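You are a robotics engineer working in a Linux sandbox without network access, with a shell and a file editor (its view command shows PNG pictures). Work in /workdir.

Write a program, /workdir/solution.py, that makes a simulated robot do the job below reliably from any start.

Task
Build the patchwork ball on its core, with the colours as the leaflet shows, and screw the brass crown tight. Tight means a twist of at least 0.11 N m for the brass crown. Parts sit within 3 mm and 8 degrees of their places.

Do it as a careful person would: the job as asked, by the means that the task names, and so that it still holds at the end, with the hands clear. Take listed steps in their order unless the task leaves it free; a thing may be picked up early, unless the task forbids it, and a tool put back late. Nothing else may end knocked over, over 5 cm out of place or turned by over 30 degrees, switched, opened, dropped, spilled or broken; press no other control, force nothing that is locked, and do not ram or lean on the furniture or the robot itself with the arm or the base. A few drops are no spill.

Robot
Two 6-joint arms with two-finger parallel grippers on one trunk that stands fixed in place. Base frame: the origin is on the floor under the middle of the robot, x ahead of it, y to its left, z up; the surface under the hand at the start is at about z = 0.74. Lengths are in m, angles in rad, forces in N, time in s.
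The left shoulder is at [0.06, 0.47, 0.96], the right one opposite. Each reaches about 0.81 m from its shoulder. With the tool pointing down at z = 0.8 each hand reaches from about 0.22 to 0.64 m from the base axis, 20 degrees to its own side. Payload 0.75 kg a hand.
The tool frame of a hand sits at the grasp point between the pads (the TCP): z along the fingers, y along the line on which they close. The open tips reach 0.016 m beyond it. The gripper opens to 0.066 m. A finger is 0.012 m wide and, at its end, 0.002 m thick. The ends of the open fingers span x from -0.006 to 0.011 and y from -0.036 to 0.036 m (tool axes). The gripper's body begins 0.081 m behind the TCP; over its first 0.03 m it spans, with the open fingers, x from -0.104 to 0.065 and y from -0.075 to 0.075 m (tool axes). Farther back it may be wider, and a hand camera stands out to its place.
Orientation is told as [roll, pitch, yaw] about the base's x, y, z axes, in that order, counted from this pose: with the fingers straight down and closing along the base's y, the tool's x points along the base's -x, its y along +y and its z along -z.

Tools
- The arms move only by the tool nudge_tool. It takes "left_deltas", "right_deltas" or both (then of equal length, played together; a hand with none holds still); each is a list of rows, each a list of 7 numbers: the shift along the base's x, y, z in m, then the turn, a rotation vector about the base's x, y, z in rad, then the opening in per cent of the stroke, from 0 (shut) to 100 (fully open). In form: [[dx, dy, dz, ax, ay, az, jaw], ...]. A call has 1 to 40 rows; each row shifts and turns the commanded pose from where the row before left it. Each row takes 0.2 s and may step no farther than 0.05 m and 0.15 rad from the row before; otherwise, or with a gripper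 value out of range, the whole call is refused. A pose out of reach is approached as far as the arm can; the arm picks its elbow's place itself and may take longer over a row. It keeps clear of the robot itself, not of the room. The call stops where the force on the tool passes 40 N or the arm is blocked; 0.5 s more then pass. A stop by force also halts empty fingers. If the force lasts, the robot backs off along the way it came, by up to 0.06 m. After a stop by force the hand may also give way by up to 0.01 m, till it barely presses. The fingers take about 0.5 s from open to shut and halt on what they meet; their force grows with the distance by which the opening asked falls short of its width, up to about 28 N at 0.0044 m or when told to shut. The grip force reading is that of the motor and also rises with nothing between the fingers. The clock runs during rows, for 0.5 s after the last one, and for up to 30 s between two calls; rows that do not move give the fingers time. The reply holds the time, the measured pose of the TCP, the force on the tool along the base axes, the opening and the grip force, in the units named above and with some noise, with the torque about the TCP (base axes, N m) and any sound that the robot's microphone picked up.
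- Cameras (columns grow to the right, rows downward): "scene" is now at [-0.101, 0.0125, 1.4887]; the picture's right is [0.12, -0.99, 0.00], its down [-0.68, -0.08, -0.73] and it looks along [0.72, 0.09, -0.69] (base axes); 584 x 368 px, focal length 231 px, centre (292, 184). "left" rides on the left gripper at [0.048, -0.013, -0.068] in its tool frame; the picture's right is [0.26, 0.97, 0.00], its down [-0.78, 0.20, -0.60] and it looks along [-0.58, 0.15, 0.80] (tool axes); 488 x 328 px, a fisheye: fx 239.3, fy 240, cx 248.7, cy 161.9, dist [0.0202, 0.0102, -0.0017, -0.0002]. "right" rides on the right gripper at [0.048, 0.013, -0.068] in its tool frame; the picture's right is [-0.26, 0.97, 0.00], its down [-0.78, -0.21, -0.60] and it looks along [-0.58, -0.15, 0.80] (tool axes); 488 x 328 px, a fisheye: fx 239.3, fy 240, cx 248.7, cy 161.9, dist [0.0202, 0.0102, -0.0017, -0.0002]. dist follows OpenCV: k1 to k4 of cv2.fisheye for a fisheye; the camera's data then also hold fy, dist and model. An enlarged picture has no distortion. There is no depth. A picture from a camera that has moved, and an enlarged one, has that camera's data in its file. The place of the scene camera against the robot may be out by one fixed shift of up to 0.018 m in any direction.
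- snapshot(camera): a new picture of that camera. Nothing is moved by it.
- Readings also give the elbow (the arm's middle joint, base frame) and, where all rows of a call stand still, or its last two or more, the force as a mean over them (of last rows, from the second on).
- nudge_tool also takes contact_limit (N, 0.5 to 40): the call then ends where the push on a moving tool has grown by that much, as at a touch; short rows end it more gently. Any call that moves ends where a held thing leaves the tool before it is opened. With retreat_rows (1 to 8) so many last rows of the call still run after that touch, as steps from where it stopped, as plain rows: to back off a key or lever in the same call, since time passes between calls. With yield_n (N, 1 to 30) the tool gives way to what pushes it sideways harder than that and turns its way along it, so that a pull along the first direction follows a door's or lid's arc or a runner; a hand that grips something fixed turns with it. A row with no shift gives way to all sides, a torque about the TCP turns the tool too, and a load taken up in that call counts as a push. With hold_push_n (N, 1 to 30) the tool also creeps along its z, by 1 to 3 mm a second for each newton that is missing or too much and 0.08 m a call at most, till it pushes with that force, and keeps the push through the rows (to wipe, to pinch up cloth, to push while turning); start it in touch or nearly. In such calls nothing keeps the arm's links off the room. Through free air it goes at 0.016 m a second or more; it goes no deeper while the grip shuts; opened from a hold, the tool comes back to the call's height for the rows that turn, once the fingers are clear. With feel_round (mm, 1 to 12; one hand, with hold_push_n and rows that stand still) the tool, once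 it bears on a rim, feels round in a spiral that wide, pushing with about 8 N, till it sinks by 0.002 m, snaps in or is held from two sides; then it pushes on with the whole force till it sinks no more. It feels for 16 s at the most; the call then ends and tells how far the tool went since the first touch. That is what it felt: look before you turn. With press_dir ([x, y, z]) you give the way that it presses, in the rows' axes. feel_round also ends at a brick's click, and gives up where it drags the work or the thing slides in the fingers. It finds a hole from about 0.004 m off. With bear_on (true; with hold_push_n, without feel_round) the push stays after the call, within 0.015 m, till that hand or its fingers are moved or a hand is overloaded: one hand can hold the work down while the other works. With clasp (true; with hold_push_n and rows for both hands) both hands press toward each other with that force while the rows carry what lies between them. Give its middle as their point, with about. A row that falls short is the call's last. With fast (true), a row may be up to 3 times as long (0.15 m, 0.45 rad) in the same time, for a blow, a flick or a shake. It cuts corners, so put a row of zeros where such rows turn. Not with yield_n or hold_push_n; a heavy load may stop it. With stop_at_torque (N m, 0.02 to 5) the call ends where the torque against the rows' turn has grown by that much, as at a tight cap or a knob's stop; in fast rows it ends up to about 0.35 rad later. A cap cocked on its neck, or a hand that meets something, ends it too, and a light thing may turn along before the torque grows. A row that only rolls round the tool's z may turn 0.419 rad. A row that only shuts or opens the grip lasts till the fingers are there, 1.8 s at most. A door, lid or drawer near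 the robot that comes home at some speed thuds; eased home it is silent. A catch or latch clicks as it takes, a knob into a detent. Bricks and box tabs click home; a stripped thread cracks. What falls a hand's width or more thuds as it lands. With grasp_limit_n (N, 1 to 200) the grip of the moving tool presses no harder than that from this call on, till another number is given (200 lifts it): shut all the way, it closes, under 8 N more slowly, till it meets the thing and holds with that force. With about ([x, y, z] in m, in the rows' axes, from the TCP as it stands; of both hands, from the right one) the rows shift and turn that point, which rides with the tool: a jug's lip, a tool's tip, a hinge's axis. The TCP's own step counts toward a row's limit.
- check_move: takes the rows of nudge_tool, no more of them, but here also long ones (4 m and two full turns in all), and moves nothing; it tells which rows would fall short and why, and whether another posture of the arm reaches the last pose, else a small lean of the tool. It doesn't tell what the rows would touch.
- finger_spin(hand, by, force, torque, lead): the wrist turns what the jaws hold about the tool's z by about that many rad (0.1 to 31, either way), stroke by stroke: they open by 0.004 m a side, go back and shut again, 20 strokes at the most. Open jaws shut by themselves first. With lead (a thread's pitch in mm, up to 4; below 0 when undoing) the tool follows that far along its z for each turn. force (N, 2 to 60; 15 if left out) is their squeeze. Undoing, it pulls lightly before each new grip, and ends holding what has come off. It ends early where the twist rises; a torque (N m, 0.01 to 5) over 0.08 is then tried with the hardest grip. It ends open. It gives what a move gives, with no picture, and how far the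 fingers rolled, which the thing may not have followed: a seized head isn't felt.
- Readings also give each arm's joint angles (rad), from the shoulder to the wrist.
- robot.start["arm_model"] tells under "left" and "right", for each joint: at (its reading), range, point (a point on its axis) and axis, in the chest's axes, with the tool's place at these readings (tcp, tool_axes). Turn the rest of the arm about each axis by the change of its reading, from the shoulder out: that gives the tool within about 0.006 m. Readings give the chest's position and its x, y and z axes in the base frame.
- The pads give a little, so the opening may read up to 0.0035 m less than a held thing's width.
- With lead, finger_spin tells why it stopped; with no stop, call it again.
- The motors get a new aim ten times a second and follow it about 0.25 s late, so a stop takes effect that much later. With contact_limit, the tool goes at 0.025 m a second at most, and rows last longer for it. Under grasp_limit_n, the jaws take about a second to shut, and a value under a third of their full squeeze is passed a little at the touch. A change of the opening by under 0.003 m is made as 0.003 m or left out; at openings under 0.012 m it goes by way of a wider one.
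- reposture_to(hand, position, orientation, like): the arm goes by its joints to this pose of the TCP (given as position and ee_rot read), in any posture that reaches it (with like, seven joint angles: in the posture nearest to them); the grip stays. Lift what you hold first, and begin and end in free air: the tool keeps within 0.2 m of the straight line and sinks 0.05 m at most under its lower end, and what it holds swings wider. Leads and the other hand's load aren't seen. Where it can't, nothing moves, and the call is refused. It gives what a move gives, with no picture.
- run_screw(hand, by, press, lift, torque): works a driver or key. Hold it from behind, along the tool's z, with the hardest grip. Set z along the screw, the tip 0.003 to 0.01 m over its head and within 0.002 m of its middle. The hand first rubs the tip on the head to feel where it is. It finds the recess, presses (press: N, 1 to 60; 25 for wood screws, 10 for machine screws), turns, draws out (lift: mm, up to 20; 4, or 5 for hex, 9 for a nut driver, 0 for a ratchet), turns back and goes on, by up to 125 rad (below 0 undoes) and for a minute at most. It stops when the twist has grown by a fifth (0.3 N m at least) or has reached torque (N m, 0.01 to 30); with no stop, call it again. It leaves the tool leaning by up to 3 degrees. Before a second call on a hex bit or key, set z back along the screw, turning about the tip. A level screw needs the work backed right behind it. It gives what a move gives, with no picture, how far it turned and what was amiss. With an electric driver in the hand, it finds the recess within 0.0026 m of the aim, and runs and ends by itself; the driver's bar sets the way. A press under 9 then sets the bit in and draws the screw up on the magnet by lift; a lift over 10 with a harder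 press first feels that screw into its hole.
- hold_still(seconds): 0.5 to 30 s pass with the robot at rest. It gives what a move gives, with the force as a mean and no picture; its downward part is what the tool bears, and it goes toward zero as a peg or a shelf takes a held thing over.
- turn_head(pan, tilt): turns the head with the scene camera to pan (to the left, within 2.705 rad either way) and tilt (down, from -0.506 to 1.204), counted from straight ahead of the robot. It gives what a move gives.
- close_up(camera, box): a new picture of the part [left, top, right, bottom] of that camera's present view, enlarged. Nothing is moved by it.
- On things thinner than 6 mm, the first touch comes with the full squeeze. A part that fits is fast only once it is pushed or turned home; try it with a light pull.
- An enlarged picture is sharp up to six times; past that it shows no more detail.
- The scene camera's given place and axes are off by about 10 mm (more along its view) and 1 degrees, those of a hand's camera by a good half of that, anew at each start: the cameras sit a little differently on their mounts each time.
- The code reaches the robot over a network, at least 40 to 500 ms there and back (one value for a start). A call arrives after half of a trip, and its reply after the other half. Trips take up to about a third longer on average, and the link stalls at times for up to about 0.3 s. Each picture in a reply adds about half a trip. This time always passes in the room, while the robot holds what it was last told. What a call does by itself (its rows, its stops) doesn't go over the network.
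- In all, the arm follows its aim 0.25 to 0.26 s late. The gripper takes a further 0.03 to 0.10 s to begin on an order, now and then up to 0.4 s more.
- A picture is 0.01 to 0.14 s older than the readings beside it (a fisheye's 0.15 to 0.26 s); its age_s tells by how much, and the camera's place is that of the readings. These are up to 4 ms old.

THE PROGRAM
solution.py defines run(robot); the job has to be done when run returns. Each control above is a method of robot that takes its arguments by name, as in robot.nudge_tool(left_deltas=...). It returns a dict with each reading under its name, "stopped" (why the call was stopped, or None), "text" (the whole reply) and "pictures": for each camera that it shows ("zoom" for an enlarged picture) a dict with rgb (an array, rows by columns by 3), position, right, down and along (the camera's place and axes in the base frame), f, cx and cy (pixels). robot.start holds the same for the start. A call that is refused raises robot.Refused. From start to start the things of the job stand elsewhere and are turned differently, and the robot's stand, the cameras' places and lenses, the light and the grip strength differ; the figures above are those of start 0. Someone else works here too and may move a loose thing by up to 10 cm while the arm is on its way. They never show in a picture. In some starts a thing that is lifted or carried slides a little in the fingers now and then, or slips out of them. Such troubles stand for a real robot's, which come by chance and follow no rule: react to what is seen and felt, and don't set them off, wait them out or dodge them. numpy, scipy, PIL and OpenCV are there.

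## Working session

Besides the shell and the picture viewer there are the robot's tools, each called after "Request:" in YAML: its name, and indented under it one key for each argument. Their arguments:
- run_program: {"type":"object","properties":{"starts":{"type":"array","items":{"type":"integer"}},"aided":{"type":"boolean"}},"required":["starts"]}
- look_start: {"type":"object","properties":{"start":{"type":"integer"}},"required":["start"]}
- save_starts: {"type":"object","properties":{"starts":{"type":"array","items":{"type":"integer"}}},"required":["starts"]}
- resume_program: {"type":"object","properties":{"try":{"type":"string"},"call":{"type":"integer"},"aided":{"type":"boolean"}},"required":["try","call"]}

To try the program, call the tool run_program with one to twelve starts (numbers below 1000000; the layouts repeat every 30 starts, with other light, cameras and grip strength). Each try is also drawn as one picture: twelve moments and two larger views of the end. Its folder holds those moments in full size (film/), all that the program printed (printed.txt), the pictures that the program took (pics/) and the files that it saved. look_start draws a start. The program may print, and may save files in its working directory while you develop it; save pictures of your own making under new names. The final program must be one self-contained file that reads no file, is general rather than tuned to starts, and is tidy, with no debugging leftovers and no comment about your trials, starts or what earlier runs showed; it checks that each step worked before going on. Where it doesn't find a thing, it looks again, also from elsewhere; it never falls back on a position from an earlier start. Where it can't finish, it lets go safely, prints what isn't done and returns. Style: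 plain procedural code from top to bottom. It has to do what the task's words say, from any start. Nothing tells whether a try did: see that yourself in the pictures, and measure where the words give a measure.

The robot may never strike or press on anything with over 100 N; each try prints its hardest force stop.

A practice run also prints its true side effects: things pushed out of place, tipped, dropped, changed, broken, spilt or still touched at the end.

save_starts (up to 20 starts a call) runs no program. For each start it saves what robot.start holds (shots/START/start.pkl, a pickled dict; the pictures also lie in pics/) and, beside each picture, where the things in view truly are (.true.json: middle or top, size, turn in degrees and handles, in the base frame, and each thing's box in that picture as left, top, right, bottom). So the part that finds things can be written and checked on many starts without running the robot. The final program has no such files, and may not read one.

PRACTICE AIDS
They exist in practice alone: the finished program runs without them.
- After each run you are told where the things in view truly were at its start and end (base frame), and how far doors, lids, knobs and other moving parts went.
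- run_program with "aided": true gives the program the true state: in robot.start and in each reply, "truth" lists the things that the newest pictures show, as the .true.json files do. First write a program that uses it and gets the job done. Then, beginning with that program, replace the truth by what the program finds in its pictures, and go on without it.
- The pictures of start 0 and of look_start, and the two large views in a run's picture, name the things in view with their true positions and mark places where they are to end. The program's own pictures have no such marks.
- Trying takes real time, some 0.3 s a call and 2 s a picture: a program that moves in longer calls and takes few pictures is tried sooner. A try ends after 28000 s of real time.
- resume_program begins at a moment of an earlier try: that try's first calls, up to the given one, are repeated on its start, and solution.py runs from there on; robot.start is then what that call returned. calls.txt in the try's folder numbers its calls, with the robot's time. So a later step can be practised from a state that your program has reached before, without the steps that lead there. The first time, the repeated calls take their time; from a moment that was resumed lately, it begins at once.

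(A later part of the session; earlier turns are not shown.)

```bash
cd /workdir && cat src/a_geometry.py src/b_models.py src/d_arm.py src/e_eyes.py
```

```text
from itertools import islice, product

import cv2
import numpy as np
from numpy.linalg import inv, norm
from scipy.ndimage import gaussian_filter
from scipy.optimize import least_squares
from scipy.sparse import csr_matrix
from scipy.sparse.csgraph import dijkstra
from scipy.spatial import ConvexHull
from scipy.spatial.transform import Rotation

MM = 1e-3
DEG = np.pi / 180
TABLE = 0.74
UP = np.array([0.0, 0.0, 1.0])


# ---------------------------------------------------------------- frames

def turn(vector):
    return cv2.Rodrigues(np.array(vector, float))[0]


def rotvec(R):
    return Rotation.from_matrix(R).as_rotvec()


def frame(place=(0, 0, 0), R=None):
    T = np.eye(4)
    T[:3, 3] = place
    if R is not None:
        T[:3, :3] = R
    return T


def shift(x=0, y=0, z=0):
    return frame((x, y, z))


def about_x(angle):
    c, s = np.cos(angle), np.sin(angle)
    return np.array([[1, 0, 0, 0], [0, c, -s, 0], [0, s, c, 0], [0, 0, 0, 1]])


def about_y(angle):
    c, s = np.cos(angle), np.sin(angle)
    return np.array([[c, 0, s, 0], [0, 1, 0, 0], [-s, 0, c, 0], [0, 0, 0, 1]])


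def about_z(angle):
    c, s = np.cos(angle), np.sin(angle)
    return np.array([[c, -s, 0, 0], [s, c, 0, 0], [0, 0, 1, 0], [0, 0, 0, 1]])


def apply(T, points):
    return np.asarray(points) @ T[:3, :3].T + T[:3, 3]


def difference(A, B, pivot=(0, 0, 0)):
    """The shift of the pivot and the turn that lead from pose B to pose A."""
    return np.r_[apply(A, pivot) - apply(B, pivot), rotvec(A[:3, :3] @ B[:3, :3].T)]


def displaced(T, step, pivot=(0, 0, 0)):
    centre, R = apply(T, pivot), turn(step[3:])
    return frame(centre + step[:3] - R @ centre, R) @ T


def heading(T):
    return np.arctan2(T[1, 0], T[0, 0])


def wrap(angle):
    return (angle + np.pi) % (2 * np.pi) - np.pi


# ---------------------------------------------------------------- shapes (sizes in mm, as convex solids)

def circle(radius, z, count, at=(0, 0), phase=0):
    angles = phase + np.arange(count) * 2 * np.pi / count
    return np.c_[at[0] + radius * np.cos(angles), at[1] + radius * np.sin(angles), np.full(count, z)]


def lathe(profile, count, at=(0, 0), phase=0):
    return np.vstack([circle(radius, z, count, at, phase) for radius, z in profile])


def solid(corners, spacing=1.5, crease=20):
    """A convex solid with its edges sampled as rows of place, direction, two face normals and sharpness."""
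    corners = np.array(corners) * MM
    hull = ConvexHull(corners)
    edges = []
    for i, (triangle, neighbours) in enumerate(zip(hull.simplices, hull.neighbors)):
        for k, j in enumerate(neighbours):
            first, second = hull.equations[i, :3], hull.equations[j, :3]
            if j < i or first @ second > 0.99999:
                continue
            a, b = corners[np.delete(triangle, k)]
            count = max(1, round(norm(b - a) / spacing / MM))
            edges += [np.r_[a + t * (b - a), (b - a) / norm(b - a), first, second, first @ second < np.cos(crease * DEG)]
                      for t in (np.arange(count) + 0.5) / count]
    middle = corners.mean(0)
    return {"edges": np.array(edges), "planes": np.unique(hull.equations.round(6), axis=0), "corners": corners,
            "middle": middle, "radius": norm(corners - middle, axis=1).max()}


def hole_rim(radius, z, facing, at=(0, 0), count=24):
    normals = np.tile([0, 0, facing], (count, 1))
    along = circle(1, 0, count, phase=np.pi / 2)
    return {"edges": np.c_[circle(radius, z, count, at) * MM, along, normals, normals, np.ones(count)], "planes": None}


def block(x, y, z):
    return solid([(a, b, c) for a in x for b in y for c in z], 1000)


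def moved(shape, T):
    """The same shape, told in another frame."""
    parts = []
    for part in shape:
        edges = part["edges"].copy()
        edges[:, :3] = apply(T, edges[:, :3])
        edges[:, 3:12] = (edges[:, 3:12].reshape(-1, 3) @ T[:3, :3].T).reshape(-1, 9)
        parts.append(dict(part, edges=edges))
        if part["planes"] is not None:
            parts[-1].update(planes=part["planes"] @ inv(T), corners=apply(T, part["corners"]), middle=apply(T, part["middle"]))
    return parts


def segment_arc(z):
    """Points along a segment's round side at the height z."""
    radius = np.sqrt(56.73 ** 2 - (z + 6.1) ** 2)
    half = 30 * DEG - np.arcsin(1.3 / radius)
    return [[radius * np.cos(angle) - 1.25, radius * np.sin(angle), z] for angle in np.linspace(-half, half, 11)]


def segment_shape():
    """x points outward from the core's axis, z from the flat face to the pole."""
    corners = [[11.45, side * 5.85, z] for side in (-1, 1) for z in (0, 42)]
    corners += [corner for z in np.linspace(0, 42, 11) for corner in segment_arc(z)]
    return [solid(corners), hole_rim(3.6, 42, 1, (19.65, 0)), hole_rim(3.6, 0, -1, (19.65, 0))]


def core_shape():
    """Foot, seat, hexagonal post, screw and six dowels, the first of them along x."""
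    corner = 1 / np.cos(30 * DEG)
    post = [(10.55 * corner, 35.5), (10.55 * corner, 122.1), (7.05 * corner, 128.1)]
    return [solid(lathe([(60, 0), (60, 6.7)], 72), 3),
            solid(lathe([(28.75, 35), (28.75, 35.5)], 48), 3),
            solid(lathe(post, 6, phase=30 * DEG)),
            solid(lathe([(2.9, 128.1), (2.9, 138.9), (2.3, 139.5)], 16), crease=30),
            *[solid(lathe([(3.1, 35.5), (3.1, 124), (1.05, 127.15)], 12, at), 2.5, 50) for at in circle(19.65, 0, 6)]]


def finger_shapes(width):
    """Both fingers in the tool frame; only the edges near the tips are kept."""
    fingers = []
    for side in (-1, 1):
        tip = [[x, side * (width / MM / 2 + y), 16] for x in (-2.4, 7.4) for y in (0, 2.05)]
        root = [[x, side * (width / MM / 2 + y), -45] for x in (-25, 19.5) for y in (6.5, 30.1)]
        finger = solid(tip + root, crease=120)
        finger["edges"] = finger["edges"][finger["edges"][:, 2] > -0.022]
        fingers.append(finger)
    return fingers


SEGMENT = segment_shape()
CORE = core_shape()
RING = [solid(lathe([(55.2, 0), (56.5, 1), (56.5, 8), (55.2, 9)], 72), 3, 60), hole_rim(23.25, 9, 1, count=48)]
CROWN = [solid(lathe([(28.5, 0), (28.5, 2), (7.3, 7)], 48), 2, 45), solid(lathe([(14, 16), (14, 28), (9, 32)], 12), crease=35)]


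# ---------------------------------------------------------------- arms

SIDE = {"left": 1, "right": -1}
LOWEST = np.array([-3.054, -1.815, 0.035, -3.054, -1.833, -3.054])
HIGHEST = np.array([3.054, 1.2217, 3.107, 3.054, 2.199, 3.054])
FRICTION = np.array([3.5, 9.5, 6.0, 1.5, 0.5, 3.5]) * 1e-3  # how far a moving joint trails its command
DOWN = about_y(np.pi)
FULL_OPENING = 0.066
READINGS = {}
ARM = {hand: {"offset": np.zeros(6), "slack": np.zeros(6), "jaw": 100} for hand in SIDE}


def shoulder(hand):
    return np.array([0.06, 0.47 * SIDE[hand], 0.96])


def forward(hand, q):
    return (frame(shoulder(hand)) @ about_z(q[0]) @ about_y(q[1]) @ shift(0.0595, 0, 0.3) @ about_y(q[2])
            @ shift(z=0.3) @ about_z(q[3]) @ about_y(q[4]) @ about_z(q[5]) @ shift(z=0.1998))


def inverse(hand, T):
    """The joint angles for a tool pose, or None beyond the arm's length."""
    upper, bend = np.hypot(0.0595, 0.3), np.arctan2(0.0595, 0.3)
    wrist = T[:3, 3] - 0.1998 * T[:3, 2] - shoulder(hand)
    cosine = (wrist @ wrist - upper ** 2 - 0.09) / (0.6 * upper)
    if abs(cosine) > 1:
        return None
    elbow = np.arccos(cosine)
    swing = np.arctan2(wrist[1], wrist[0])
    lean = np.arctan2(np.hypot(*wrist[:2]), wrist[2]) - np.arctan2(0.3 * np.sin(elbow), upper + 0.3 * cosine)
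    M = (about_z(swing) @ about_y(lean + elbow)).T @ T
    return np.array([swing, lean - bend, elbow + bend, np.arctan2(M[1, 2], M[0, 2]),
                     np.arccos(np.clip(M[2, 2], -1, 1)), np.arctan2(M[2, 1], -M[2, 0])])


def motor_angles(hand):
    R = Rotation.from_euler("xyz", READINGS[hand + "_ee_rot"]).as_matrix()
    return inverse(hand, frame(READINGS[hand + "_position"], R) @ DOWN)


def joints(hand):
    return motor_angles(hand) + ARM[hand]["offset"]


def tool(hand):
    return forward(hand, joints(hand))


def opening(hand):
    return READINGS[hand + "_gripper_width"]


def sag(q):
    elbow, forearm = 0.306 * np.sin(q[1] + 0.196), 0.3 * np.sin(q[1] + q[2])
    return np.array([0, 0.05 * elbow + 0.031 * forearm, 0.031 * forearm, 0, 0, 0])


def commanded(hand, q, slack):
    """The pose to ask for so that the arm, sagging and trailing, comes to the joint angles q."""
    return forward(hand, q - ARM[hand]["offset"] + slack - sag(q))


def play(robot, hand, rows, **options):
    """Send rows; tell whether all of them ran."""
    for first in range(0, len(rows), 40):
        reply = robot.nudge_tool(**{hand + "_deltas": rows[first:first + 40]}, **options)
        READINGS.update(reply)
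        if reply["stopped"] or any("out of reach" in key for key in reply):
            ARM[hand]["slack"] = sag(joints(hand))
            return False
    return True


def follow(robot, hand, path, stride=0.045, rest=0, **options):
    """Go through a list of joint angles, leading each joint by what its friction holds back."""
    arm, q = ARM[hand], joints(hand)
    pose, rows = commanded(hand, q, arm["slack"]), []
    for goal in path:
        slack = np.where(abs(goal - q) > 1.5e-3, FRICTION * np.sign(goal - q), arm["slack"])
        count = 1
        while True:
            poses = [pose] + [commanded(hand, q + (goal - q) * t, arm["slack"] + (slack - arm["slack"]) * t)
                              for t in np.arange(1, count + 1) / count]
            steps = np.array([difference(b, a) for a, b in zip(poses, poses[1:])])
            excess = max(norm(steps[:, :3], axis=1).max() / stride, norm(steps[:, 3:], axis=1).max() / 0.145)
            if excess <= 1:
                break
            count = int(np.ceil(count * excess))
        rows += [step + [arm["jaw"]] for step in steps.tolist()]
        pose, q, arm["slack"] = poses[-1], goal, slack
    return play(robot, hand, rows + [[0] * 6 + [arm["jaw"]]] * rest, **options)


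def straight(hand, start, goal, spacing=0.02):
    """Joint angles along the straight way between two tool poses."""
    step = difference(goal, start)
    count = int(max(norm(step[:3]) / spacing, norm(step[3:]) / 0.14)) + 1
    return [inverse(hand, displaced(start, step * t)) for t in np.arange(1, count + 1) / count]


def settle(robot, hand, goal, tolerance=2 * MM):
    """Correct the tool's pose by its readings until it is within the tolerance; tell whether it came near."""
    for _ in range(6):
        miss, q, aim = difference(goal, tool(hand)), joints(hand), inverse(hand, goal)
        if aim is None or norm(miss[:3]) > 0.015 or (norm(miss[:2]) < tolerance and abs(miss[2]) < 0.75 * tolerance):
            break
        follow(robot, hand, [q + 0.7 * (aim - q)], stride=0.003, rest=1)
    return norm(difference(goal, tool(hand))[:3]) < 0.008


def set_jaws(robot, hand, width, **options):
    ARM[hand]["jaw"] = float(np.clip(100 * width / FULL_OPENING, 0, 100))
    play(robot, hand, [[0] * 6 + [ARM[hand]["jaw"]]], **options)


# ---------------------------------------------------------------- hand cameras and their calibration

SIGHTINGS = []  # measurements of the core, from which the joints' offsets and the cameras' mounts are learned
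SITES = []  # the places (x, y, heading) at which the core has stood
CORE_PIVOT = (0, 0, 0.1)


def eye(hand):
    return tool(hand) @ ARM[hand]["mount"]


def close_view(robot, hand, centre, radius):
    """An enlarged view of a ball of space, or None if the hand's camera doesn't face it."""
    focal, middle, size = ARM[hand]["lens"]
    x, y, z = apply(inv(eye(hand)), centre)
    angle = np.arctan2(np.hypot(x, y), z)
    at = middle + focal * angle * np.array([x, y]) / np.hypot(x, y)
    half = np.clip(focal * np.arcsin(min(1, radius / norm([x, y, z]))), 40, size.min() / 2)
    at = np.clip(at, half, size - half)
    picture = robot.close_up(camera=hand, box=np.r_[at - half, at + half].astype(int).tolist())["pictures"]["zoom"]
    return as_view(picture, eye(hand), [(finger_shapes(opening(hand)), tool(hand))])


def learn_mount(robot, hand):
    """Find the camera's true place on the hand from how it sees the open fingers."""
    lens = robot.start["pictures"][hand]
    ARM[hand]["lens"] = lens["f"], np.array([lens["cx"], lens["cy"]]), np.array(lens["rgb"].shape[1::-1])
    picture = robot.close_up(camera=hand, box=[84, 0, 412, 328])["pictures"]["zoom"]
    stated = inv(tool(hand)) @ stated_camera(picture)
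    view, fingers = as_view(picture, stated), finger_shapes(opening(hand))
    light = view["tones"][..., 0]
    dark = np.clip((np.percentile(light, 75) - light) / 0.5, 0, 1).astype(np.float32)
    starts = [search(view, fingers, [frame(stated[:3, 2] * depth)], 0.012, (0, 0, 0), dark, keep=1)[0]
              for depth in (-0.016, -0.008, 0, 0.008, 0.016)]
    score, pose = max((fit(view, fingers, start, np.eye(4), [0.01] * 3 + [0.012] * 3, stated[:3, 3], dark)
                       for start in starts), key=score_of)
    ARM[hand]["mount"] = ARM[hand]["first mount"] = inv(pose) @ stated
    return score


def site_pose(site):
    return shift(site[0], site[1], TABLE) @ about_z(site[2])


def upright(pose):
    return site_pose([*pose[:2, 3], heading(pose)])


def calibrate():
    """Fit the joints' offsets, the cameras' mounts and the core's places to all sightings."""
    def unpack(values):
        for hand, part in zip(SIDE, values[:24].reshape(2, 12)):
            ARM[hand]["offset"] = part[:6]
            ARM[hand]["mount"] = ARM[hand]["first mount"] @ frame(part[6:9], turn(part[9:]))
            ARM[hand]["learned"] = part
        SITES[:] = values[24:].reshape(-1, 3)

    def misfits(values):
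        unpack(values)
        misses = [difference(forward(hand, angles + ARM[hand]["offset"]) @ ARM[hand]["mount"] @ seen,
                             site_pose(SITES[site]), CORE_PIVOT) / ([0.4 * MM] * 3 + [0.15 * DEG] * 3)
                  for hand, angles, seen, site in SIGHTINGS]
        tamed = [miss / (1 + miss @ miss / 50) ** 0.25 for miss in misses]
        return np.concatenate(tamed + [values[:24] / np.tile([2.5 * DEG] * 6 + [1.5 * MM] * 3 + [0.5 * DEG] * 3, 2)])

    values = np.concatenate([ARM[hand].get("learned", np.zeros(12)) for hand in SIDE] + SITES)
    unpack(least_squares(misfits, values, x_scale=0.01, max_nfev=8).x)
```

```bash
cd /workdir && cat src/j_handling.py
```

```text
# ---------------------------------------------------------------- handling things

def take_hold(robot, hand, thing, grip):
    """Look at a thing from close by, go in and shut the fingers on it."""
    planned = thing["pose"] @ grip["pose"]
    ARM[hand]["jaw"] = 100 * min(1, (grip["width"] + SPARE_OPENING) / FULL_OPENING)
    travel(robot, hand, standoff(hand, planned))
    if not look_at(robot, hand, thing):
        return False
    goal = thing["pose"] @ grip["pose"]
    miss = difference(goal, planned)
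    blocked = reach_cost(hand, level_pose(thing) @ grip["pose"], grip["width"], obstacles(thing)) == np.inf
    if norm(miss[:3]) > (0.002 if blocked else 0.015) or norm(miss[3:]) > (3 if blocked else 12) * DEG:
        return False
    glide(robot, hand, standoff(hand, goal, 0.66))
    glide(robot, hand, shift(z=0.0005) @ goal, 0.012)
    # a hard grip that comes slanting at a segment's taper may shoot it away
    slippery = thing["kind"] is KINDS["segment"] and thing["pose"][2, 2] > 0.9 and lean(goal) > 35 * DEG
    if settle(robot, hand, goal) and shut_on(robot, hand, grip["width"], 10 if slippery else 200):
        return True
    let_go(robot, hand, grip["width"] + SPARE_OPENING, standoff(hand, goal))
    thing.update(doubt=0.02, missed=thing.get("missed", []) + [grip["width"]])
    return False


def shut_on(robot, hand, width, force):
    """Shut the fingers in two steps; tell whether they met something of that width."""
    for asked in (width - 0.007, 0):
        set_jaws(robot, hand, asked, grasp_limit_n=force)
        if abs(opening(hand) - width) > 0.0038:
            return False
    return True


def let_go(robot, hand, width, retreat):
    set_jaws(robot, hand, width)
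    ARM[hand].pop("load", {}).pop("grip", None)
    glide(robot, hand, retreat)


def holding(hand):
    """Tell whether the load is still in the fingers; if it isn't, it counts as lost."""
    thing = ARM[hand].get("load")
    if thing and opening(hand) < 0.4 * thing["grip"]["width"]:
        lose(ARM[hand].pop("load"))
    return "load" in ARM[hand]


def pick_up(robot, thing, hand, grip):
    if not take_hold(robot, hand, thing, grip):
        return False
    thing.update(grip=dict(grip, pose=inv(thing["pose"]) @ tool(hand)), pose=None)
    ARM[hand]["load"] = thing
    glide(robot, hand, shift(z=0.04) @ tool(hand), 0.01)
    if holding(hand):
        look_in_hand(robot, hand)
    return holding(hand)


def set_down(robot, hand, stances):
    """Put the load on a free spot of the table, in the first of the stances that its grip allows."""
    thing = ARM[hand]["load"]
    goal = plan_setting_down(hand, thing, stances) @ thing["grip"]["pose"]
    travel(robot, hand, shift(z=0.026) @ goal)
    if holding(hand):
        glide(robot, hand, goal, 0.008)
    if holding(hand):
        pose = shift(z=-0.003) @ held_pose(hand)
        let_go(robot, hand, opening(hand) + SPARE_OPENING, standoff(hand, tool(hand)))
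        thing.update(pose=pose, doubt=0.02)
        look_at(robot, hand, thing)


def move_aside(robot, things):
    """Bring one of the things to a handy spot, the right way up or else as it lies; tell whether there was a way."""
    options = [(thing, stances_for(thing)) for thing in things]
    options += [(thing, [lying(SEGMENT, SEGMENT_MIDDLE, -thing["pose"][2, :3])]) for thing in things
                if thing["kind"] is KINDS["segment"]]
    options += [(thing, tilted_crown(125 * DEG)) for thing in things if thing["name"] == "crown"]
    for thing, stances in options:
        plan = plan_moving(thing, stances)
        if plan:
            if pick_up(robot, thing, *plan):
                set_down(robot, plan[0], stances)
            return True
    return False


def pull_core(robot, hand, grip, end):
    """Slide the heavy core over the table, easing some of its weight."""
    if not take_hold(robot, hand, core(), grip):
        return
    if forget_moved(scene_view(robot)):
        let_go(robot, hand, FULL_OPENING, standoff(hand, tool(hand)))
        return
    held = inv(tool(hand)) @ core()["pose"]
    goal = shift(*end - core()["pose"][:2, 3]) @ tool(hand)
    step = difference(goal, tool(hand))[:3]
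    aim = frame(0.012 * step / norm(step) + 0.008 * UP) @ goal
    glide(robot, hand, shift(z=0.008) @ tool(hand))
    glide(robot, hand, shift(z=-0.008) @ aim, 0.008)
    lag = difference(aim, tool(hand))[:3]
    glide(robot, hand, frame(-0.8 * lag) @ tool(hand), 0.008)
    core().update(pose=upright(tool(hand) @ held), doubt=0.015)
    let_go(robot, hand, FULL_OPENING, standoff(hand, tool(hand)))
    look_at(robot, hand, core())


def bring_core_near(robot):
    """Clear a way and slide the core to where both hands can work on it."""
    for _ in range(30):
        way = SCENE["core's way"] = plan_core_way()
        loose = [(min(norm(way - middle(thing)[:2], axis=1).min(), norm(way[-1] - middle(thing)[:2]) - 0.02)
                  - thing["kind"]["radius"], thing) for thing in THINGS[1:] if thing["pose"] is not None and not fixed(thing)]
        loose = sorted(loose, key=score_of)
        if move_aside(robot, [thing for room, thing in loose if room < 0.072]):
            continue
        if norm(way[-1] - way[0]) < 0.012:
            break
        plan = plan_slide(way)
        if plan:
            pull_core(robot, *plan)
            survey(robot)
        elif not move_aside(robot, [thing for room, thing in loose if room < 0.13]):
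            break
    SCENE["core's way"] = []


def fixed(thing):
    """Tell whether a thing still sits on its peg or rest."""
    return underside(thing) > 0.007


def over_seat(hand, seat, height):
    grip = ARM[hand]["load"]["grip"]
    return shift(z=height) @ core()["pose"] @ seat_pose(seat, grip) @ grip["pose"]


def seat_miss(pose, seat):
    """How a pose lies against a seat, in the core's axes: the shift of its hole and its turn."""
    there = inv(core()["pose"]) @ pose
    spin = 0 if seat["hole"][0] else heading(there) - heading(seat["pose"])
    return difference(there, seat["pose"] @ about_z(spin), seat["hole"])


def check_core(robot, hand, near):
    """Measure the core from beside a pose, where the load hides the least of it."""
    points, solids = hand_points(FULL_OPENING), obstacles()
    options = []
    for x, y in [(x, y) for x in (-0.08, -0.04, 0, 0.04, 0.08) for y in (-0.06, 0, 0.06)]:
        T = near @ shift(x, y)
        T = shift(z=max(0, near[2, 3] - T[2, 3])) @ T
        if strain(hand, T) < np.inf and clearance(T, points, solids) > 0.005:
            view = {"eye": T @ ARM[hand]["mount"], "f": 240, "centre": np.array([200, 190]), "rgb": np.zeros((380, 400)),
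                    "screens": [(finger_shapes(opening(hand)), T),
                                (ARM[hand]["load"]["kind"]["shape"], T @ inv(ARM[hand]["load"]["grip"]["pose"]))]}
            options.append((len(outline(view, core()["kind"]["shape"], core()["pose"])["at"]) * (1 - np.hypot(x, y)), T))
    travel(robot, hand, max(options, key=score_of, default=(0, near))[1])
    if not holding(hand):
        return False
    kind, pose = core()["kind"], core()["pose"]
    view, _ = view_of(robot, hand, kind, pose, 0.01)
    score, pose = best_fit(view, kind, [upright(pose)], 0.008, [0.005, 0.005, 0.002, 0.002, 0.002, 0.01], None, 2)
    if score > 0.45:
        core()["pose"] = shift(z=pose[2, 3] - TABLE) @ upright(pose)
    else:
        refind_core(robot)
    return score > 0.45


def stir(robot, hand, pivot, step, radius):
    """Shift a point of the tool a little while the wrist makes it circle, so that a hole slips over its dowel."""
    start = tool(hand)
    lever = apply(start, pivot) - apply(start, -0.1998 * UP)
    poses = [start]
    for k in range(1, 13):
        aside = step * [1, 1, 0] + radius * min(1, (12 - k) / 2) * about_z(abs(k - 6) * 72 * DEG)[:3, 0]
        poses.append(displaced(start, np.r_[aside + UP * step[2] * k / 12, np.cross(lever, aside) / (lever @ lever)], pivot))
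    poses.append(poses[-1])
    return play(robot, hand, [difference(b, a).tolist() + [ARM[hand]["jaw"]] for a, b in zip(poses, poses[1:])])


def stir_down(robot, hand, goal, pivot, stride, radius, push=0.008):
    """Stir the tool down to a pose, stride by stride, until it is there or something holds it up."""
    asked = np.inf
    for _ in range(14):
        miss = difference(tool(hand), goal, pivot)[:3]
        asked = min(asked, miss[2])
        lag, step = miss[2] - asked, -np.r_[0.6 * miss[:2], min(stride, miss[2])]
        if miss[2] < 0.0015 or lag > push or not stir(robot, hand, pivot, step, radius + 0.2 * min(lag, 0.008)):
            return
        asked += step[2]


def thread_on(robot, hand, seats):
    """Lower the load onto a seat's dowel, as far as the fingers fit; gives the seat and the height left, or None."""
    thing = ARM[hand]["load"]
    for aim in np.array([(0, 0), (0, 0), (-1.5, 0), (1, 1.5), (1, -1.5)]) * MM:
        _, seat, drop = way_to_seat(hand, thing["grip"], seats, obstacles())
        if seat is None or not check_core(robot, hand, over_seat(hand, seat, seat["entry"] + 0.03)):
            return None
        travel(robot, hand, over_seat(hand, seat, seat["entry"] + 0.02))
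        if not holding(hand) or not look_in_hand(robot, hand):
            return None
        _, seat, drop = way_to_seat(hand, thing["grip"], [seat], obstacles())
        if seat is None:
            continue
        mouth = apply(inv(thing["grip"]["pose"]), seat["hole"])
        aside = shift(*(core()["pose"] @ seat["pose"])[:2, :2] @ (aim + [seat["wide"], 0]))
        glide(robot, hand, aside @ over_seat(hand, seat, seat["entry"] + 0.006), 0.006)
        stir_down(robot, hand, aside @ over_seat(hand, seat, seat["entry"] - seat["bite"]), mouth, 0.003, 0.003, seat["push"])
        if not holding(hand):
            return seat, seat["entry"]
        seen = look_in_hand(robot, hand)
        miss = seat_miss(held_pose(hand), seat)
        if seen and miss[2] < seat["entry"] - 0.5 * seat["bite"] and norm(miss[:2]) < seat["stray"]:
            if norm(miss[3:]) > 2 * DEG:
                glide(robot, hand, over_seat(hand, seat, max(drop, miss[2] - 0.003)), 0.006)
            if miss[2] > drop + 0.003:
                stir_down(robot, hand, over_seat(hand, seat, drop), mouth, 0.014, 0.0015)
            return seat, seat_miss(held_pose(hand), seat)[2]
        glide(robot, hand, shift(z=0.025) @ tool(hand), 0.008)
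        if not holding(hand):
            return seat, seat["entry"]
    return None


def press_down(robot, seat, pose):
    """Push a part that hangs above its seat down with the shut fingertips."""
    highest = max(np.array(seat["press at"]), key=lambda point: apply(pose, point)[2])
    spot = apply(core()["pose"] @ seat["pose"], highest)
    height, solids, ways = apply(pose, highest)[2] - spot[2], obstacles(), []
    for hand in SIDE:
        for spin in np.arange(0, 360, 15) * DEG:
            for tilt in np.array([0, -12, 12]) * DEG:
                T = frame(spot) @ about_z(spin) @ about_y(tilt) @ DOWN @ shift(-0.0025, 0, -0.016)
                room = clearance(shift(z=0.005) @ T, hand_points(0), solids)
                cost = strain(hand, T) + strain(hand, shift(z=height + 0.015) @ T) + abs(tilt) - 100 * min(room, 0)
                ways.append((cost, hand, T))
    cost, hand, T = min(ways, key=score_of)
    if cost < np.inf:
        ARM[hand]["jaw"] = 0
        travel(robot, hand, shift(z=height + 0.015) @ T)
        stir_down(robot, hand, shift(z=0.006) @ T, 0.016 * UP, 0.008, 0.002)
        glide(robot, hand, shift(z=height + 0.03) @ T)
        set_jaws(robot, hand, FULL_OPENING)


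def hooked_fits(view, kind, seat):
    """Fits of a part that hangs aslant on the tip of its dowel."""
    top = shift(z=seat["entry"] - 0.007) @ core()["pose"] @ seat["pose"]
    mask = colour_mask(view, kind["shape"], top, kind["middle"], 0.008)
    poses = [displaced(top, np.r_[0, 0, 0, axis], seat["hole"]) for tilt in (12, 24, 36) for axis in circle(tilt * DEG, 0, 12)]
    return [fit(view, kind["shape"], start, top, [0.001, 0.001, 0.003, 0.3, 0.3, 0.15], seat["hole"], mask)
            for start in search(view, kind["shape"], poses, 0.003, kind["middle"], mask, 8)]


def inspect_seat(robot, hand, thing, seat, drop):
    """The pose of a part that has been let go over its seat, or None if it isn't there."""
    kind, seated = thing["kind"], core()["pose"] @ seat["pose"]
    view, _ = view_of(robot, hand, kind, shift(z=drop / 2) @ seated, 0.008 + drop / 2)
    fits = []
    for height in np.linspace(0, drop, int(drop / 0.006) + 2):
        pose = shift(z=height) @ seated
        mask = colour_mask(view, kind["shape"], pose, kind["middle"], 0.005)
        for angle in (0, -7, 7):
            start = displaced(pose, [0, 0, 0, 0, 0, angle * DEG], seat["hole"])
            fits.append(fit(view, kind["shape"], start, start, [0.001, 0.001, 0.003, 0.04, 0.04, 0.1], seat["hole"], mask))
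    if drop > seat["entry"] - 0.015:
        fits += hooked_fits(view, kind, seat)
    score, pose = max(fits, key=score_of)
    return pose if score > 0.4 and colour_share(view, thing["name"], kind["shape"], pose) > 0.5 else None


def straighten(robot, thing, seat, askew):
    """Push a segment that sits askew into line with one open finger; gives the hand that did, or None."""
    seated = core()["pose"] @ seat["pose"]
    side = np.sign(askew * seated[2, 2])
    normal, spot = np.array([-0.5, 0.866 * side, 0]), np.array([40.2, 22.4 * side, 9])
    pushes = pinches(spot, spot - normal * FULL_OPENING / MM, 4.5, 0)
    outward = seated[:3, :3] @ normal
    aside = frame(0.009 * outward)
    _, hand, push = next(ways_to_pick(dict(thing, pose=aside @ seated), pushes), (None, None, None))
    if hand is None:
        return None
    ARM[hand]["jaw"] = 100
    travel(robot, hand, aside @ seated @ push["pose"] @ shift(z=-STANDOFF))
    pose = inspect_seat(robot, hand, thing, seat, 0)
    if pose is not None:
        goal = displaced(pose, seat_miss(pose, seat) * [0, 0, 0, 0, 0, -1], seat["hole"]) @ push["pose"]
        glide(robot, hand, aside @ goal @ shift(z=-0.03))
        settle(robot, hand, aside @ goal @ shift(z=-0.03))
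        glide(robot, hand, aside @ goal, 0.008)
        for _ in range(7):
            left = difference(tool(hand), goal)[:3] @ outward
            if left > 0.7 * MM:
                glide(robot, hand, frame(-0.6 * left * outward) @ tool(hand), 0.003)
        glide(robot, hand, aside @ goal, 0.005)
        glide(robot, hand, aside @ goal @ shift(z=-STANDOFF))
    return hand
```

```bash
cd /workdir && cat src/k_job.py
```

```text
# ---------------------------------------------------------------- the job

STROKE = 2.6  # how far the wrist turns to either side while it screws
TIGHT = 0.16  # the twist to reach, with a margin for the readings' noise


# A seat's pose is told in the core's frame, and its hole (the mouth) and the points to press at in the part's own.
# entry: how high over the seat the mouth meets the dowel's tip; bite: how much lower it surely is on the dowel;
# stray: how far beside the seat it may then seem to be; push: how far the arm may be held up before it gives up;
# wide: how far outside its place it comes in, where there is more room between its neighbours;
# drops: the heights at which the part may be let go; lean: how far the hand may lean

def segment_seats(slots, lower):
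    if lower:
        seat = {"pose": shift(z=0.078) @ about_x(np.pi), "hole": (0.01965, 0, 0.042), "entry": 0.0912, "wide": 0,
                "drops": np.arange(68, 11, -4) * MM, "press at": [(0.044, 0, 0)]}
    else:
        seat = {"pose": shift(z=0.0875), "hole": (0.01965, 0, 0), "entry": 0.0397, "wide": 0.0009 * slots[0],
                "drops": np.arange(35, 11, -2) * MM, "press at": [(0.021, 0, 0.042)]}
    seat.update(bite=0.007, stray=0.004, push=0.008, lean=55 * DEG)
    return [dict(seat, pose=about_z(slot * 60 * DEG) @ seat["pose"]) for slot in slots]


def ring_seats():
    seat = {"hole": (0, 0, 0), "entry": 0.0487, "bite": 0.007, "stray": 0.004, "push": 0.008, "drops": [0.039],
            "wide": 0, "lean": 7 * DEG, "press at": circle(46, 9, 12) * MM}
    return [dict(seat, pose=shift(z=0.0785) @ about_z(angle * DEG)) for angle in range(30, 360, 60)]


def crown_seats():
    seat = {"hole": (0, 0, 0), "entry": 0.011, "bite": 0.0063, "stray": 0.012, "push": 0.013, "drops": [0.005],
            "wide": 0, "lean": 4 * DEG}
    return [dict(seat, pose=shift(z=0.13) @ about_z(angle * DEG)) for angle in range(0, 360, 45)]


def make_way(robot, things):
    """Bring one of the things to a handy spot, or else look at them closely, or else move what stands by them."""
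    things = sorted(things, key=lambda thing: min(norm(middle(thing) - shoulder(hand)) for hand in SIDE))
    if move_aside(robot, things):
        return
    unsure = [thing for thing in things if thing["doubt"] > 0.01]
    near = [other for other in THINGS[1:] if other["pose"] is not None and not fixed(other)
            and any(0 < norm(middle(other) - middle(thing)) < 0.15 for thing in things)]
    if unsure:
        visit(robot, unsure[0])
    elif not move_aside(robot, near):
        SCENE["refuted"].append(middle(things[0]))
        lose(things[0])


def bring_to_seat(robot, name, seats, flat_side_up=False):
    """Try to fetch a part and thread it on; gives the part, the hand, the seat and the height left, or None."""
    if core()["doubt"] > 0.01:
        if visit(robot, core()):
            bring_core_near(robot)
        return None
    things = find_any(robot, [thing for thing in THINGS if thing["name"] == name],
                      lambda pose: pose[2, 2] < 0.5 or not flat_side_up)
    if flat_side_up:
        things = sorted(things, key=lambda thing: thing["pose"][2, 2])[:len(seats)]
    things = [thing for thing in things if underside(thing) > 0.03] or things
    for thing in things:
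        thing["seats"] = seats
    plan = plan_fitting(things, seats)
    if plan is None:
        make_way(robot, things)
    elif pick_up(robot, *plan):
        thing, hand, _ = plan
        threaded = thread_on(robot, hand, seats)
        if threaded:
            return thing, hand, *threaded
        if holding(hand):
            set_down(robot, hand, stances_for(thing))
    return None


def add_to_ball(thing, pose):
    THINGS[:] = [other for other in THINGS if other is not thing]
    kind, place = core()["kind"], inv(core()["pose"]) @ pose
    core()["kind"] = dict(kind, shape=kind["shape"] + moved(thing["kind"]["shape"], place),
                          bulk=kind["bulk"] + moved(thing["kind"]["bulk"], place),
                          grips=HIGH_CORE_GRIPS if place[2, 3] < 0.08 else [])


def face_seat(robot, hand, thing, seat, spin):
    go_facing(robot, hand, apply(core()["pose"] @ seat["pose"], thing["kind"]["middle"]), spin, 0, 0.1)


def make_it_sit(robot, hand, thing, seat, drop):
    """Look at a part that has been let go, and press it down or straighten it; tell whether it is on its seat.

    One that stays hanging is left to be picked up again."""
    lookout, spins, presses, pushes = tool(hand), [0, 120, -120], 0, 0
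    while True:
        pose = inspect_seat(robot, hand, thing, seat, drop)
        if pose is None:
            if not spins:
                return False
            face_seat(robot, hand, thing, seat, spins.pop(0))
            lookout = tool(hand)
            continue
        miss = seat_miss(pose, seat)
        if miss[2] > 0.009:
            if presses == 3 or (thing["name"] != "ring" and norm(miss[3:5]) > 12 * DEG):
                thing.update(pose=pose, doubt=0.004)
                return False
            press_down(robot, seat, pose)
            travel(robot, hand, lookout)
            presses += 1
        elif abs(miss[5]) > 3.8 * DEG and pushes < 3 and (pusher := straighten(robot, thing, seat, miss[5])):
            hand, lookout, drop, pushes = pusher, tool(pusher), 0, pushes + 1
        else:
            add_to_ball(thing, displaced(core()["pose"] @ seat["pose"], miss * [0, 0, 0, 0, 0, 1], seat["hole"]))
            return True


def release(robot, thing, hand, seat, drop):
    """Let a threaded part go; gives its seat if it comes to sit there."""
    widths = opening(hand) + np.array([2.5, 1.75, 1]) * RELEASE_OPENING
    width = next((width for width in widths if clearance(tool(hand), hand_points(width), obstacles()) > 0), widths[-1])
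    let_go(robot, hand, width, shift(z=max(0.045, 0.065 - drop)) @ tool(hand))
    lose(thing)
    return seat if make_it_sit(robot, hand, thing, seat, drop) else None


def trace_strays(robot, name, seats):
    """Look on the table for parts that went astray, then on the open seats; gives the seat on which one sits."""
    strays = [thing for thing in THINGS[1:] if thing.pop("strayed", False) and thing["pose"] is None]
    if strays:
        survey(robot)
    hand = "left" if middle(core())[1] > 0 else "right"
    for thing, seat in product(strays, seats[:2]):
        if thing["name"] == name and thing["pose"] is None:
            face_seat(robot, hand, thing, seat, 60)
            if make_it_sit(robot, hand, thing, seat, seat["entry"]):
                return seat
    return None


def fit_part(robot, name, seats, flat_side_up=False):
    """Put one part on one of the seats; gives that seat."""
    for _ in range(25):
        threaded = bring_to_seat(robot, name, seats, flat_side_up)
        seat = (threaded and release(robot, *threaded)) or trace_strays(robot, name, seats)
        if seat:
            return seat
    raise RuntimeError(f"the {name} part couldn't be brought to its place")


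def roll_wrist(robot, hand, angle, **options):
    """Turn the last joint alone to that angle; tell whether it got there."""
    return follow(robot, hand, [np.r_[joints(hand)[:5], angle]], rest=2, **options)


def regrip_crown(robot, hand, seat):
    """Open, turn the wrist back and centre it on the crown; gives the crown's height over its seat, or None."""
    let_go(robot, hand, FULL_OPENING, shift(z=0.012) @ tool(hand))
    roll_wrist(robot, hand, -STROKE)
    kind, guess = KINDS["crown"], shift(z=0.003) @ core()["pose"] @ seat["pose"]
    view, mask = view_of(robot, hand, kind, guess, 0.012)
    score, pose = best_fit(view, kind, [guess @ about_z(angle * DEG) for angle in (0, 10, 20)], 0.012, STANDING, mask)
    if score < 0.3:
        return None
    core()["pose"] = site_pose([*pose[:2, 3], heading(core()["pose"])])
    goal = frame(guess[:3, 3] * UP + [*pose[:2, 3], 0.03]) @ about_z(heading(tool(hand) @ DOWN)) @ DOWN
    glide(robot, hand, goal, 0.006)
    settle(robot, hand, goal, 1.6 * MM)
    return seat_miss(pose, seat)[2]


def tighten(robot, hand):
    """Turn on in small steps, bearing down so that the core stays put; tell whether the twist grew enough."""
    def twist(sink):
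        glide(robot, hand, shift(z=-sink) @ tool(hand) @ about_z(0.07))
        return READINGS[hand + "_torque"][2]

    friction = np.mean([twist(0) for _ in range(4)])
    set_jaws(robot, hand, 0)
    twists = [0, 0]
    while len(twists) < 20 and np.mean(twists[-3:]) < TIGHT:
        twists.append(twist(0.0006) - friction)
    return np.mean(twists[-3:]) >= TIGHT


def run_crown_down(robot, hand, seat):
    """Turn the crown stroke by stroke and tighten it; tell whether it stayed on the screw."""
    for _ in range(16):
        free = roll_wrist(robot, hand, STROKE, stop_at_torque=0.1)
        height = regrip_crown(robot, hand, seat)
        if height is None:
            return False
        if free or height > 0.003:
            set_jaws(robot, hand, 0)
        elif tighten(robot, hand):
            return True
    raise RuntimeError("the crown wouldn't come tight")


def screw_crown(robot):
    for _ in range(20):
        threaded = bring_to_seat(robot, "crown", crown_seats())
        if threaded:
            crown, hand, seat, _ = threaded
            tight = run_crown_down(robot, hand, seat)
            let_go(robot, hand, FULL_OPENING, shift(z=0.05) @ tool(hand))
            if tight:
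                add_to_ball(crown, core()["pose"] @ seat["pose"])
                return
    raise RuntimeError("the crown couldn't be brought onto the screw")


def note_fixtures():
    """The peg board, the ring's rest, the robot's own plate, and the leaflet behind the farthest thing."""
    known = [thing for thing in THINGS if thing["pose"] is not None]
    pegs = [apply(thing["pose"], (0.01965, 0, 0))[:2] for thing in known if thing["pose"][2, 2] < -0.9]
    if pegs:
        centre, sides, angle = cv2.minAreaRect(np.float32(pegs))
        x, y = np.array(sides) / 2 / MM + 41
        FIXTURES.extend(moved([block((-x, x), (-y, y), (0, 13))], shift(*centre, TABLE) @ about_z(angle * DEG)))
    for peg in pegs:
        FIXTURES.extend(moved([block((-5, 5), (-5, 5), (0, 35))], shift(*peg, TABLE)))
    for thing in known:
        if thing["name"] == "ring":
            FIXTURES.extend(moved([solid(lathe([(59, 0), (59, 22)], 16))], shift(*middle(thing)[:2], TABLE)))
    farthest = max(middle(thing)[0] + thing["kind"]["radius"] for thing in known)
    FIXTURES.extend(moved([block((0, 50), (-700, 700), (0, 260))], shift(farthest + 0.012, 0, TABLE)))
    FIXTURES.extend(moved([block((-200, 165), (-700, 700), (0, 95))], shift(z=TABLE)))


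def prepare(robot):
    """Find everything, learn the arms' errors on the core, and slide it to where both hands reach it."""
    for name in ["core", "ring", "crown"] + 4 * ["red", "blue", "cream"]:
        THINGS.append({"name": name, "kind": KINDS[KIND_OF[name]], "pose": None})
    SCENE["picture"] = robot.start["pictures"]["scene"]
    for hand in SIDE:
        learn_mount(robot, hand)
    find_any(robot, [core()])
    hands = sorted(SIDE, key=lambda hand: norm(middle(core()) - shoulder(hand)))
    if not any(study_core(robot, hands, [(0, 0), (70, 15), (130, -15), (-60, -15), (-120, 15)]) for _ in range(3)):
        raise RuntimeError("the core can't be made out")
    find_any(robot, [thing for thing in THINGS if thing["name"] == "ring"])
    holders = sorted((thing for thing in THINGS[1:] if thing["pose"] is not None and fixed(thing)),
                     key=lambda thing: middle(thing)[1])
    for thing in holders[:1] + holders[1:][-1:]:
        visit(robot, thing)
    note_fixtures()
    for _ in range(3):
        bring_core_near(robot)
        if study_core(robot, ("right", "left"), [(0, 0), (110, -10), (-110, 10)]):
            return


def build_layer(robot, colours, lower):
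    for slot, name in enumerate(colours):
        seats = segment_seats((slot, slot + 3), lower)
        while seats:
            taken = fit_part(robot, name, seats, lower)
            seats = [seat for seat in seats if seat is not taken]


def withdraw(robot):
    """Put down what is still held, and take both hands away."""
    for hand in SIDE:
        if holding(hand):
            set_down(robot, hand, stances_for(ARM[hand]["load"]))
    park_both(robot)


def run(robot):
    READINGS.update(robot.start)
    try:
        prepare(robot)
        build_layer(robot, ("red", "blue", "cream"), True)
        fit_part(robot, "ring", ring_seats())
        build_layer(robot, ("blue", "cream", "red"), False)
        screw_crown(robot)
        print("The ball is built and its crown is tight.")
    except Exception as trouble:
        print(f"Stopped: {trouble}. Not yet fitted: {', '.join(thing['name'] for thing in THINGS[1:])}.")
    withdraw(robot)
```

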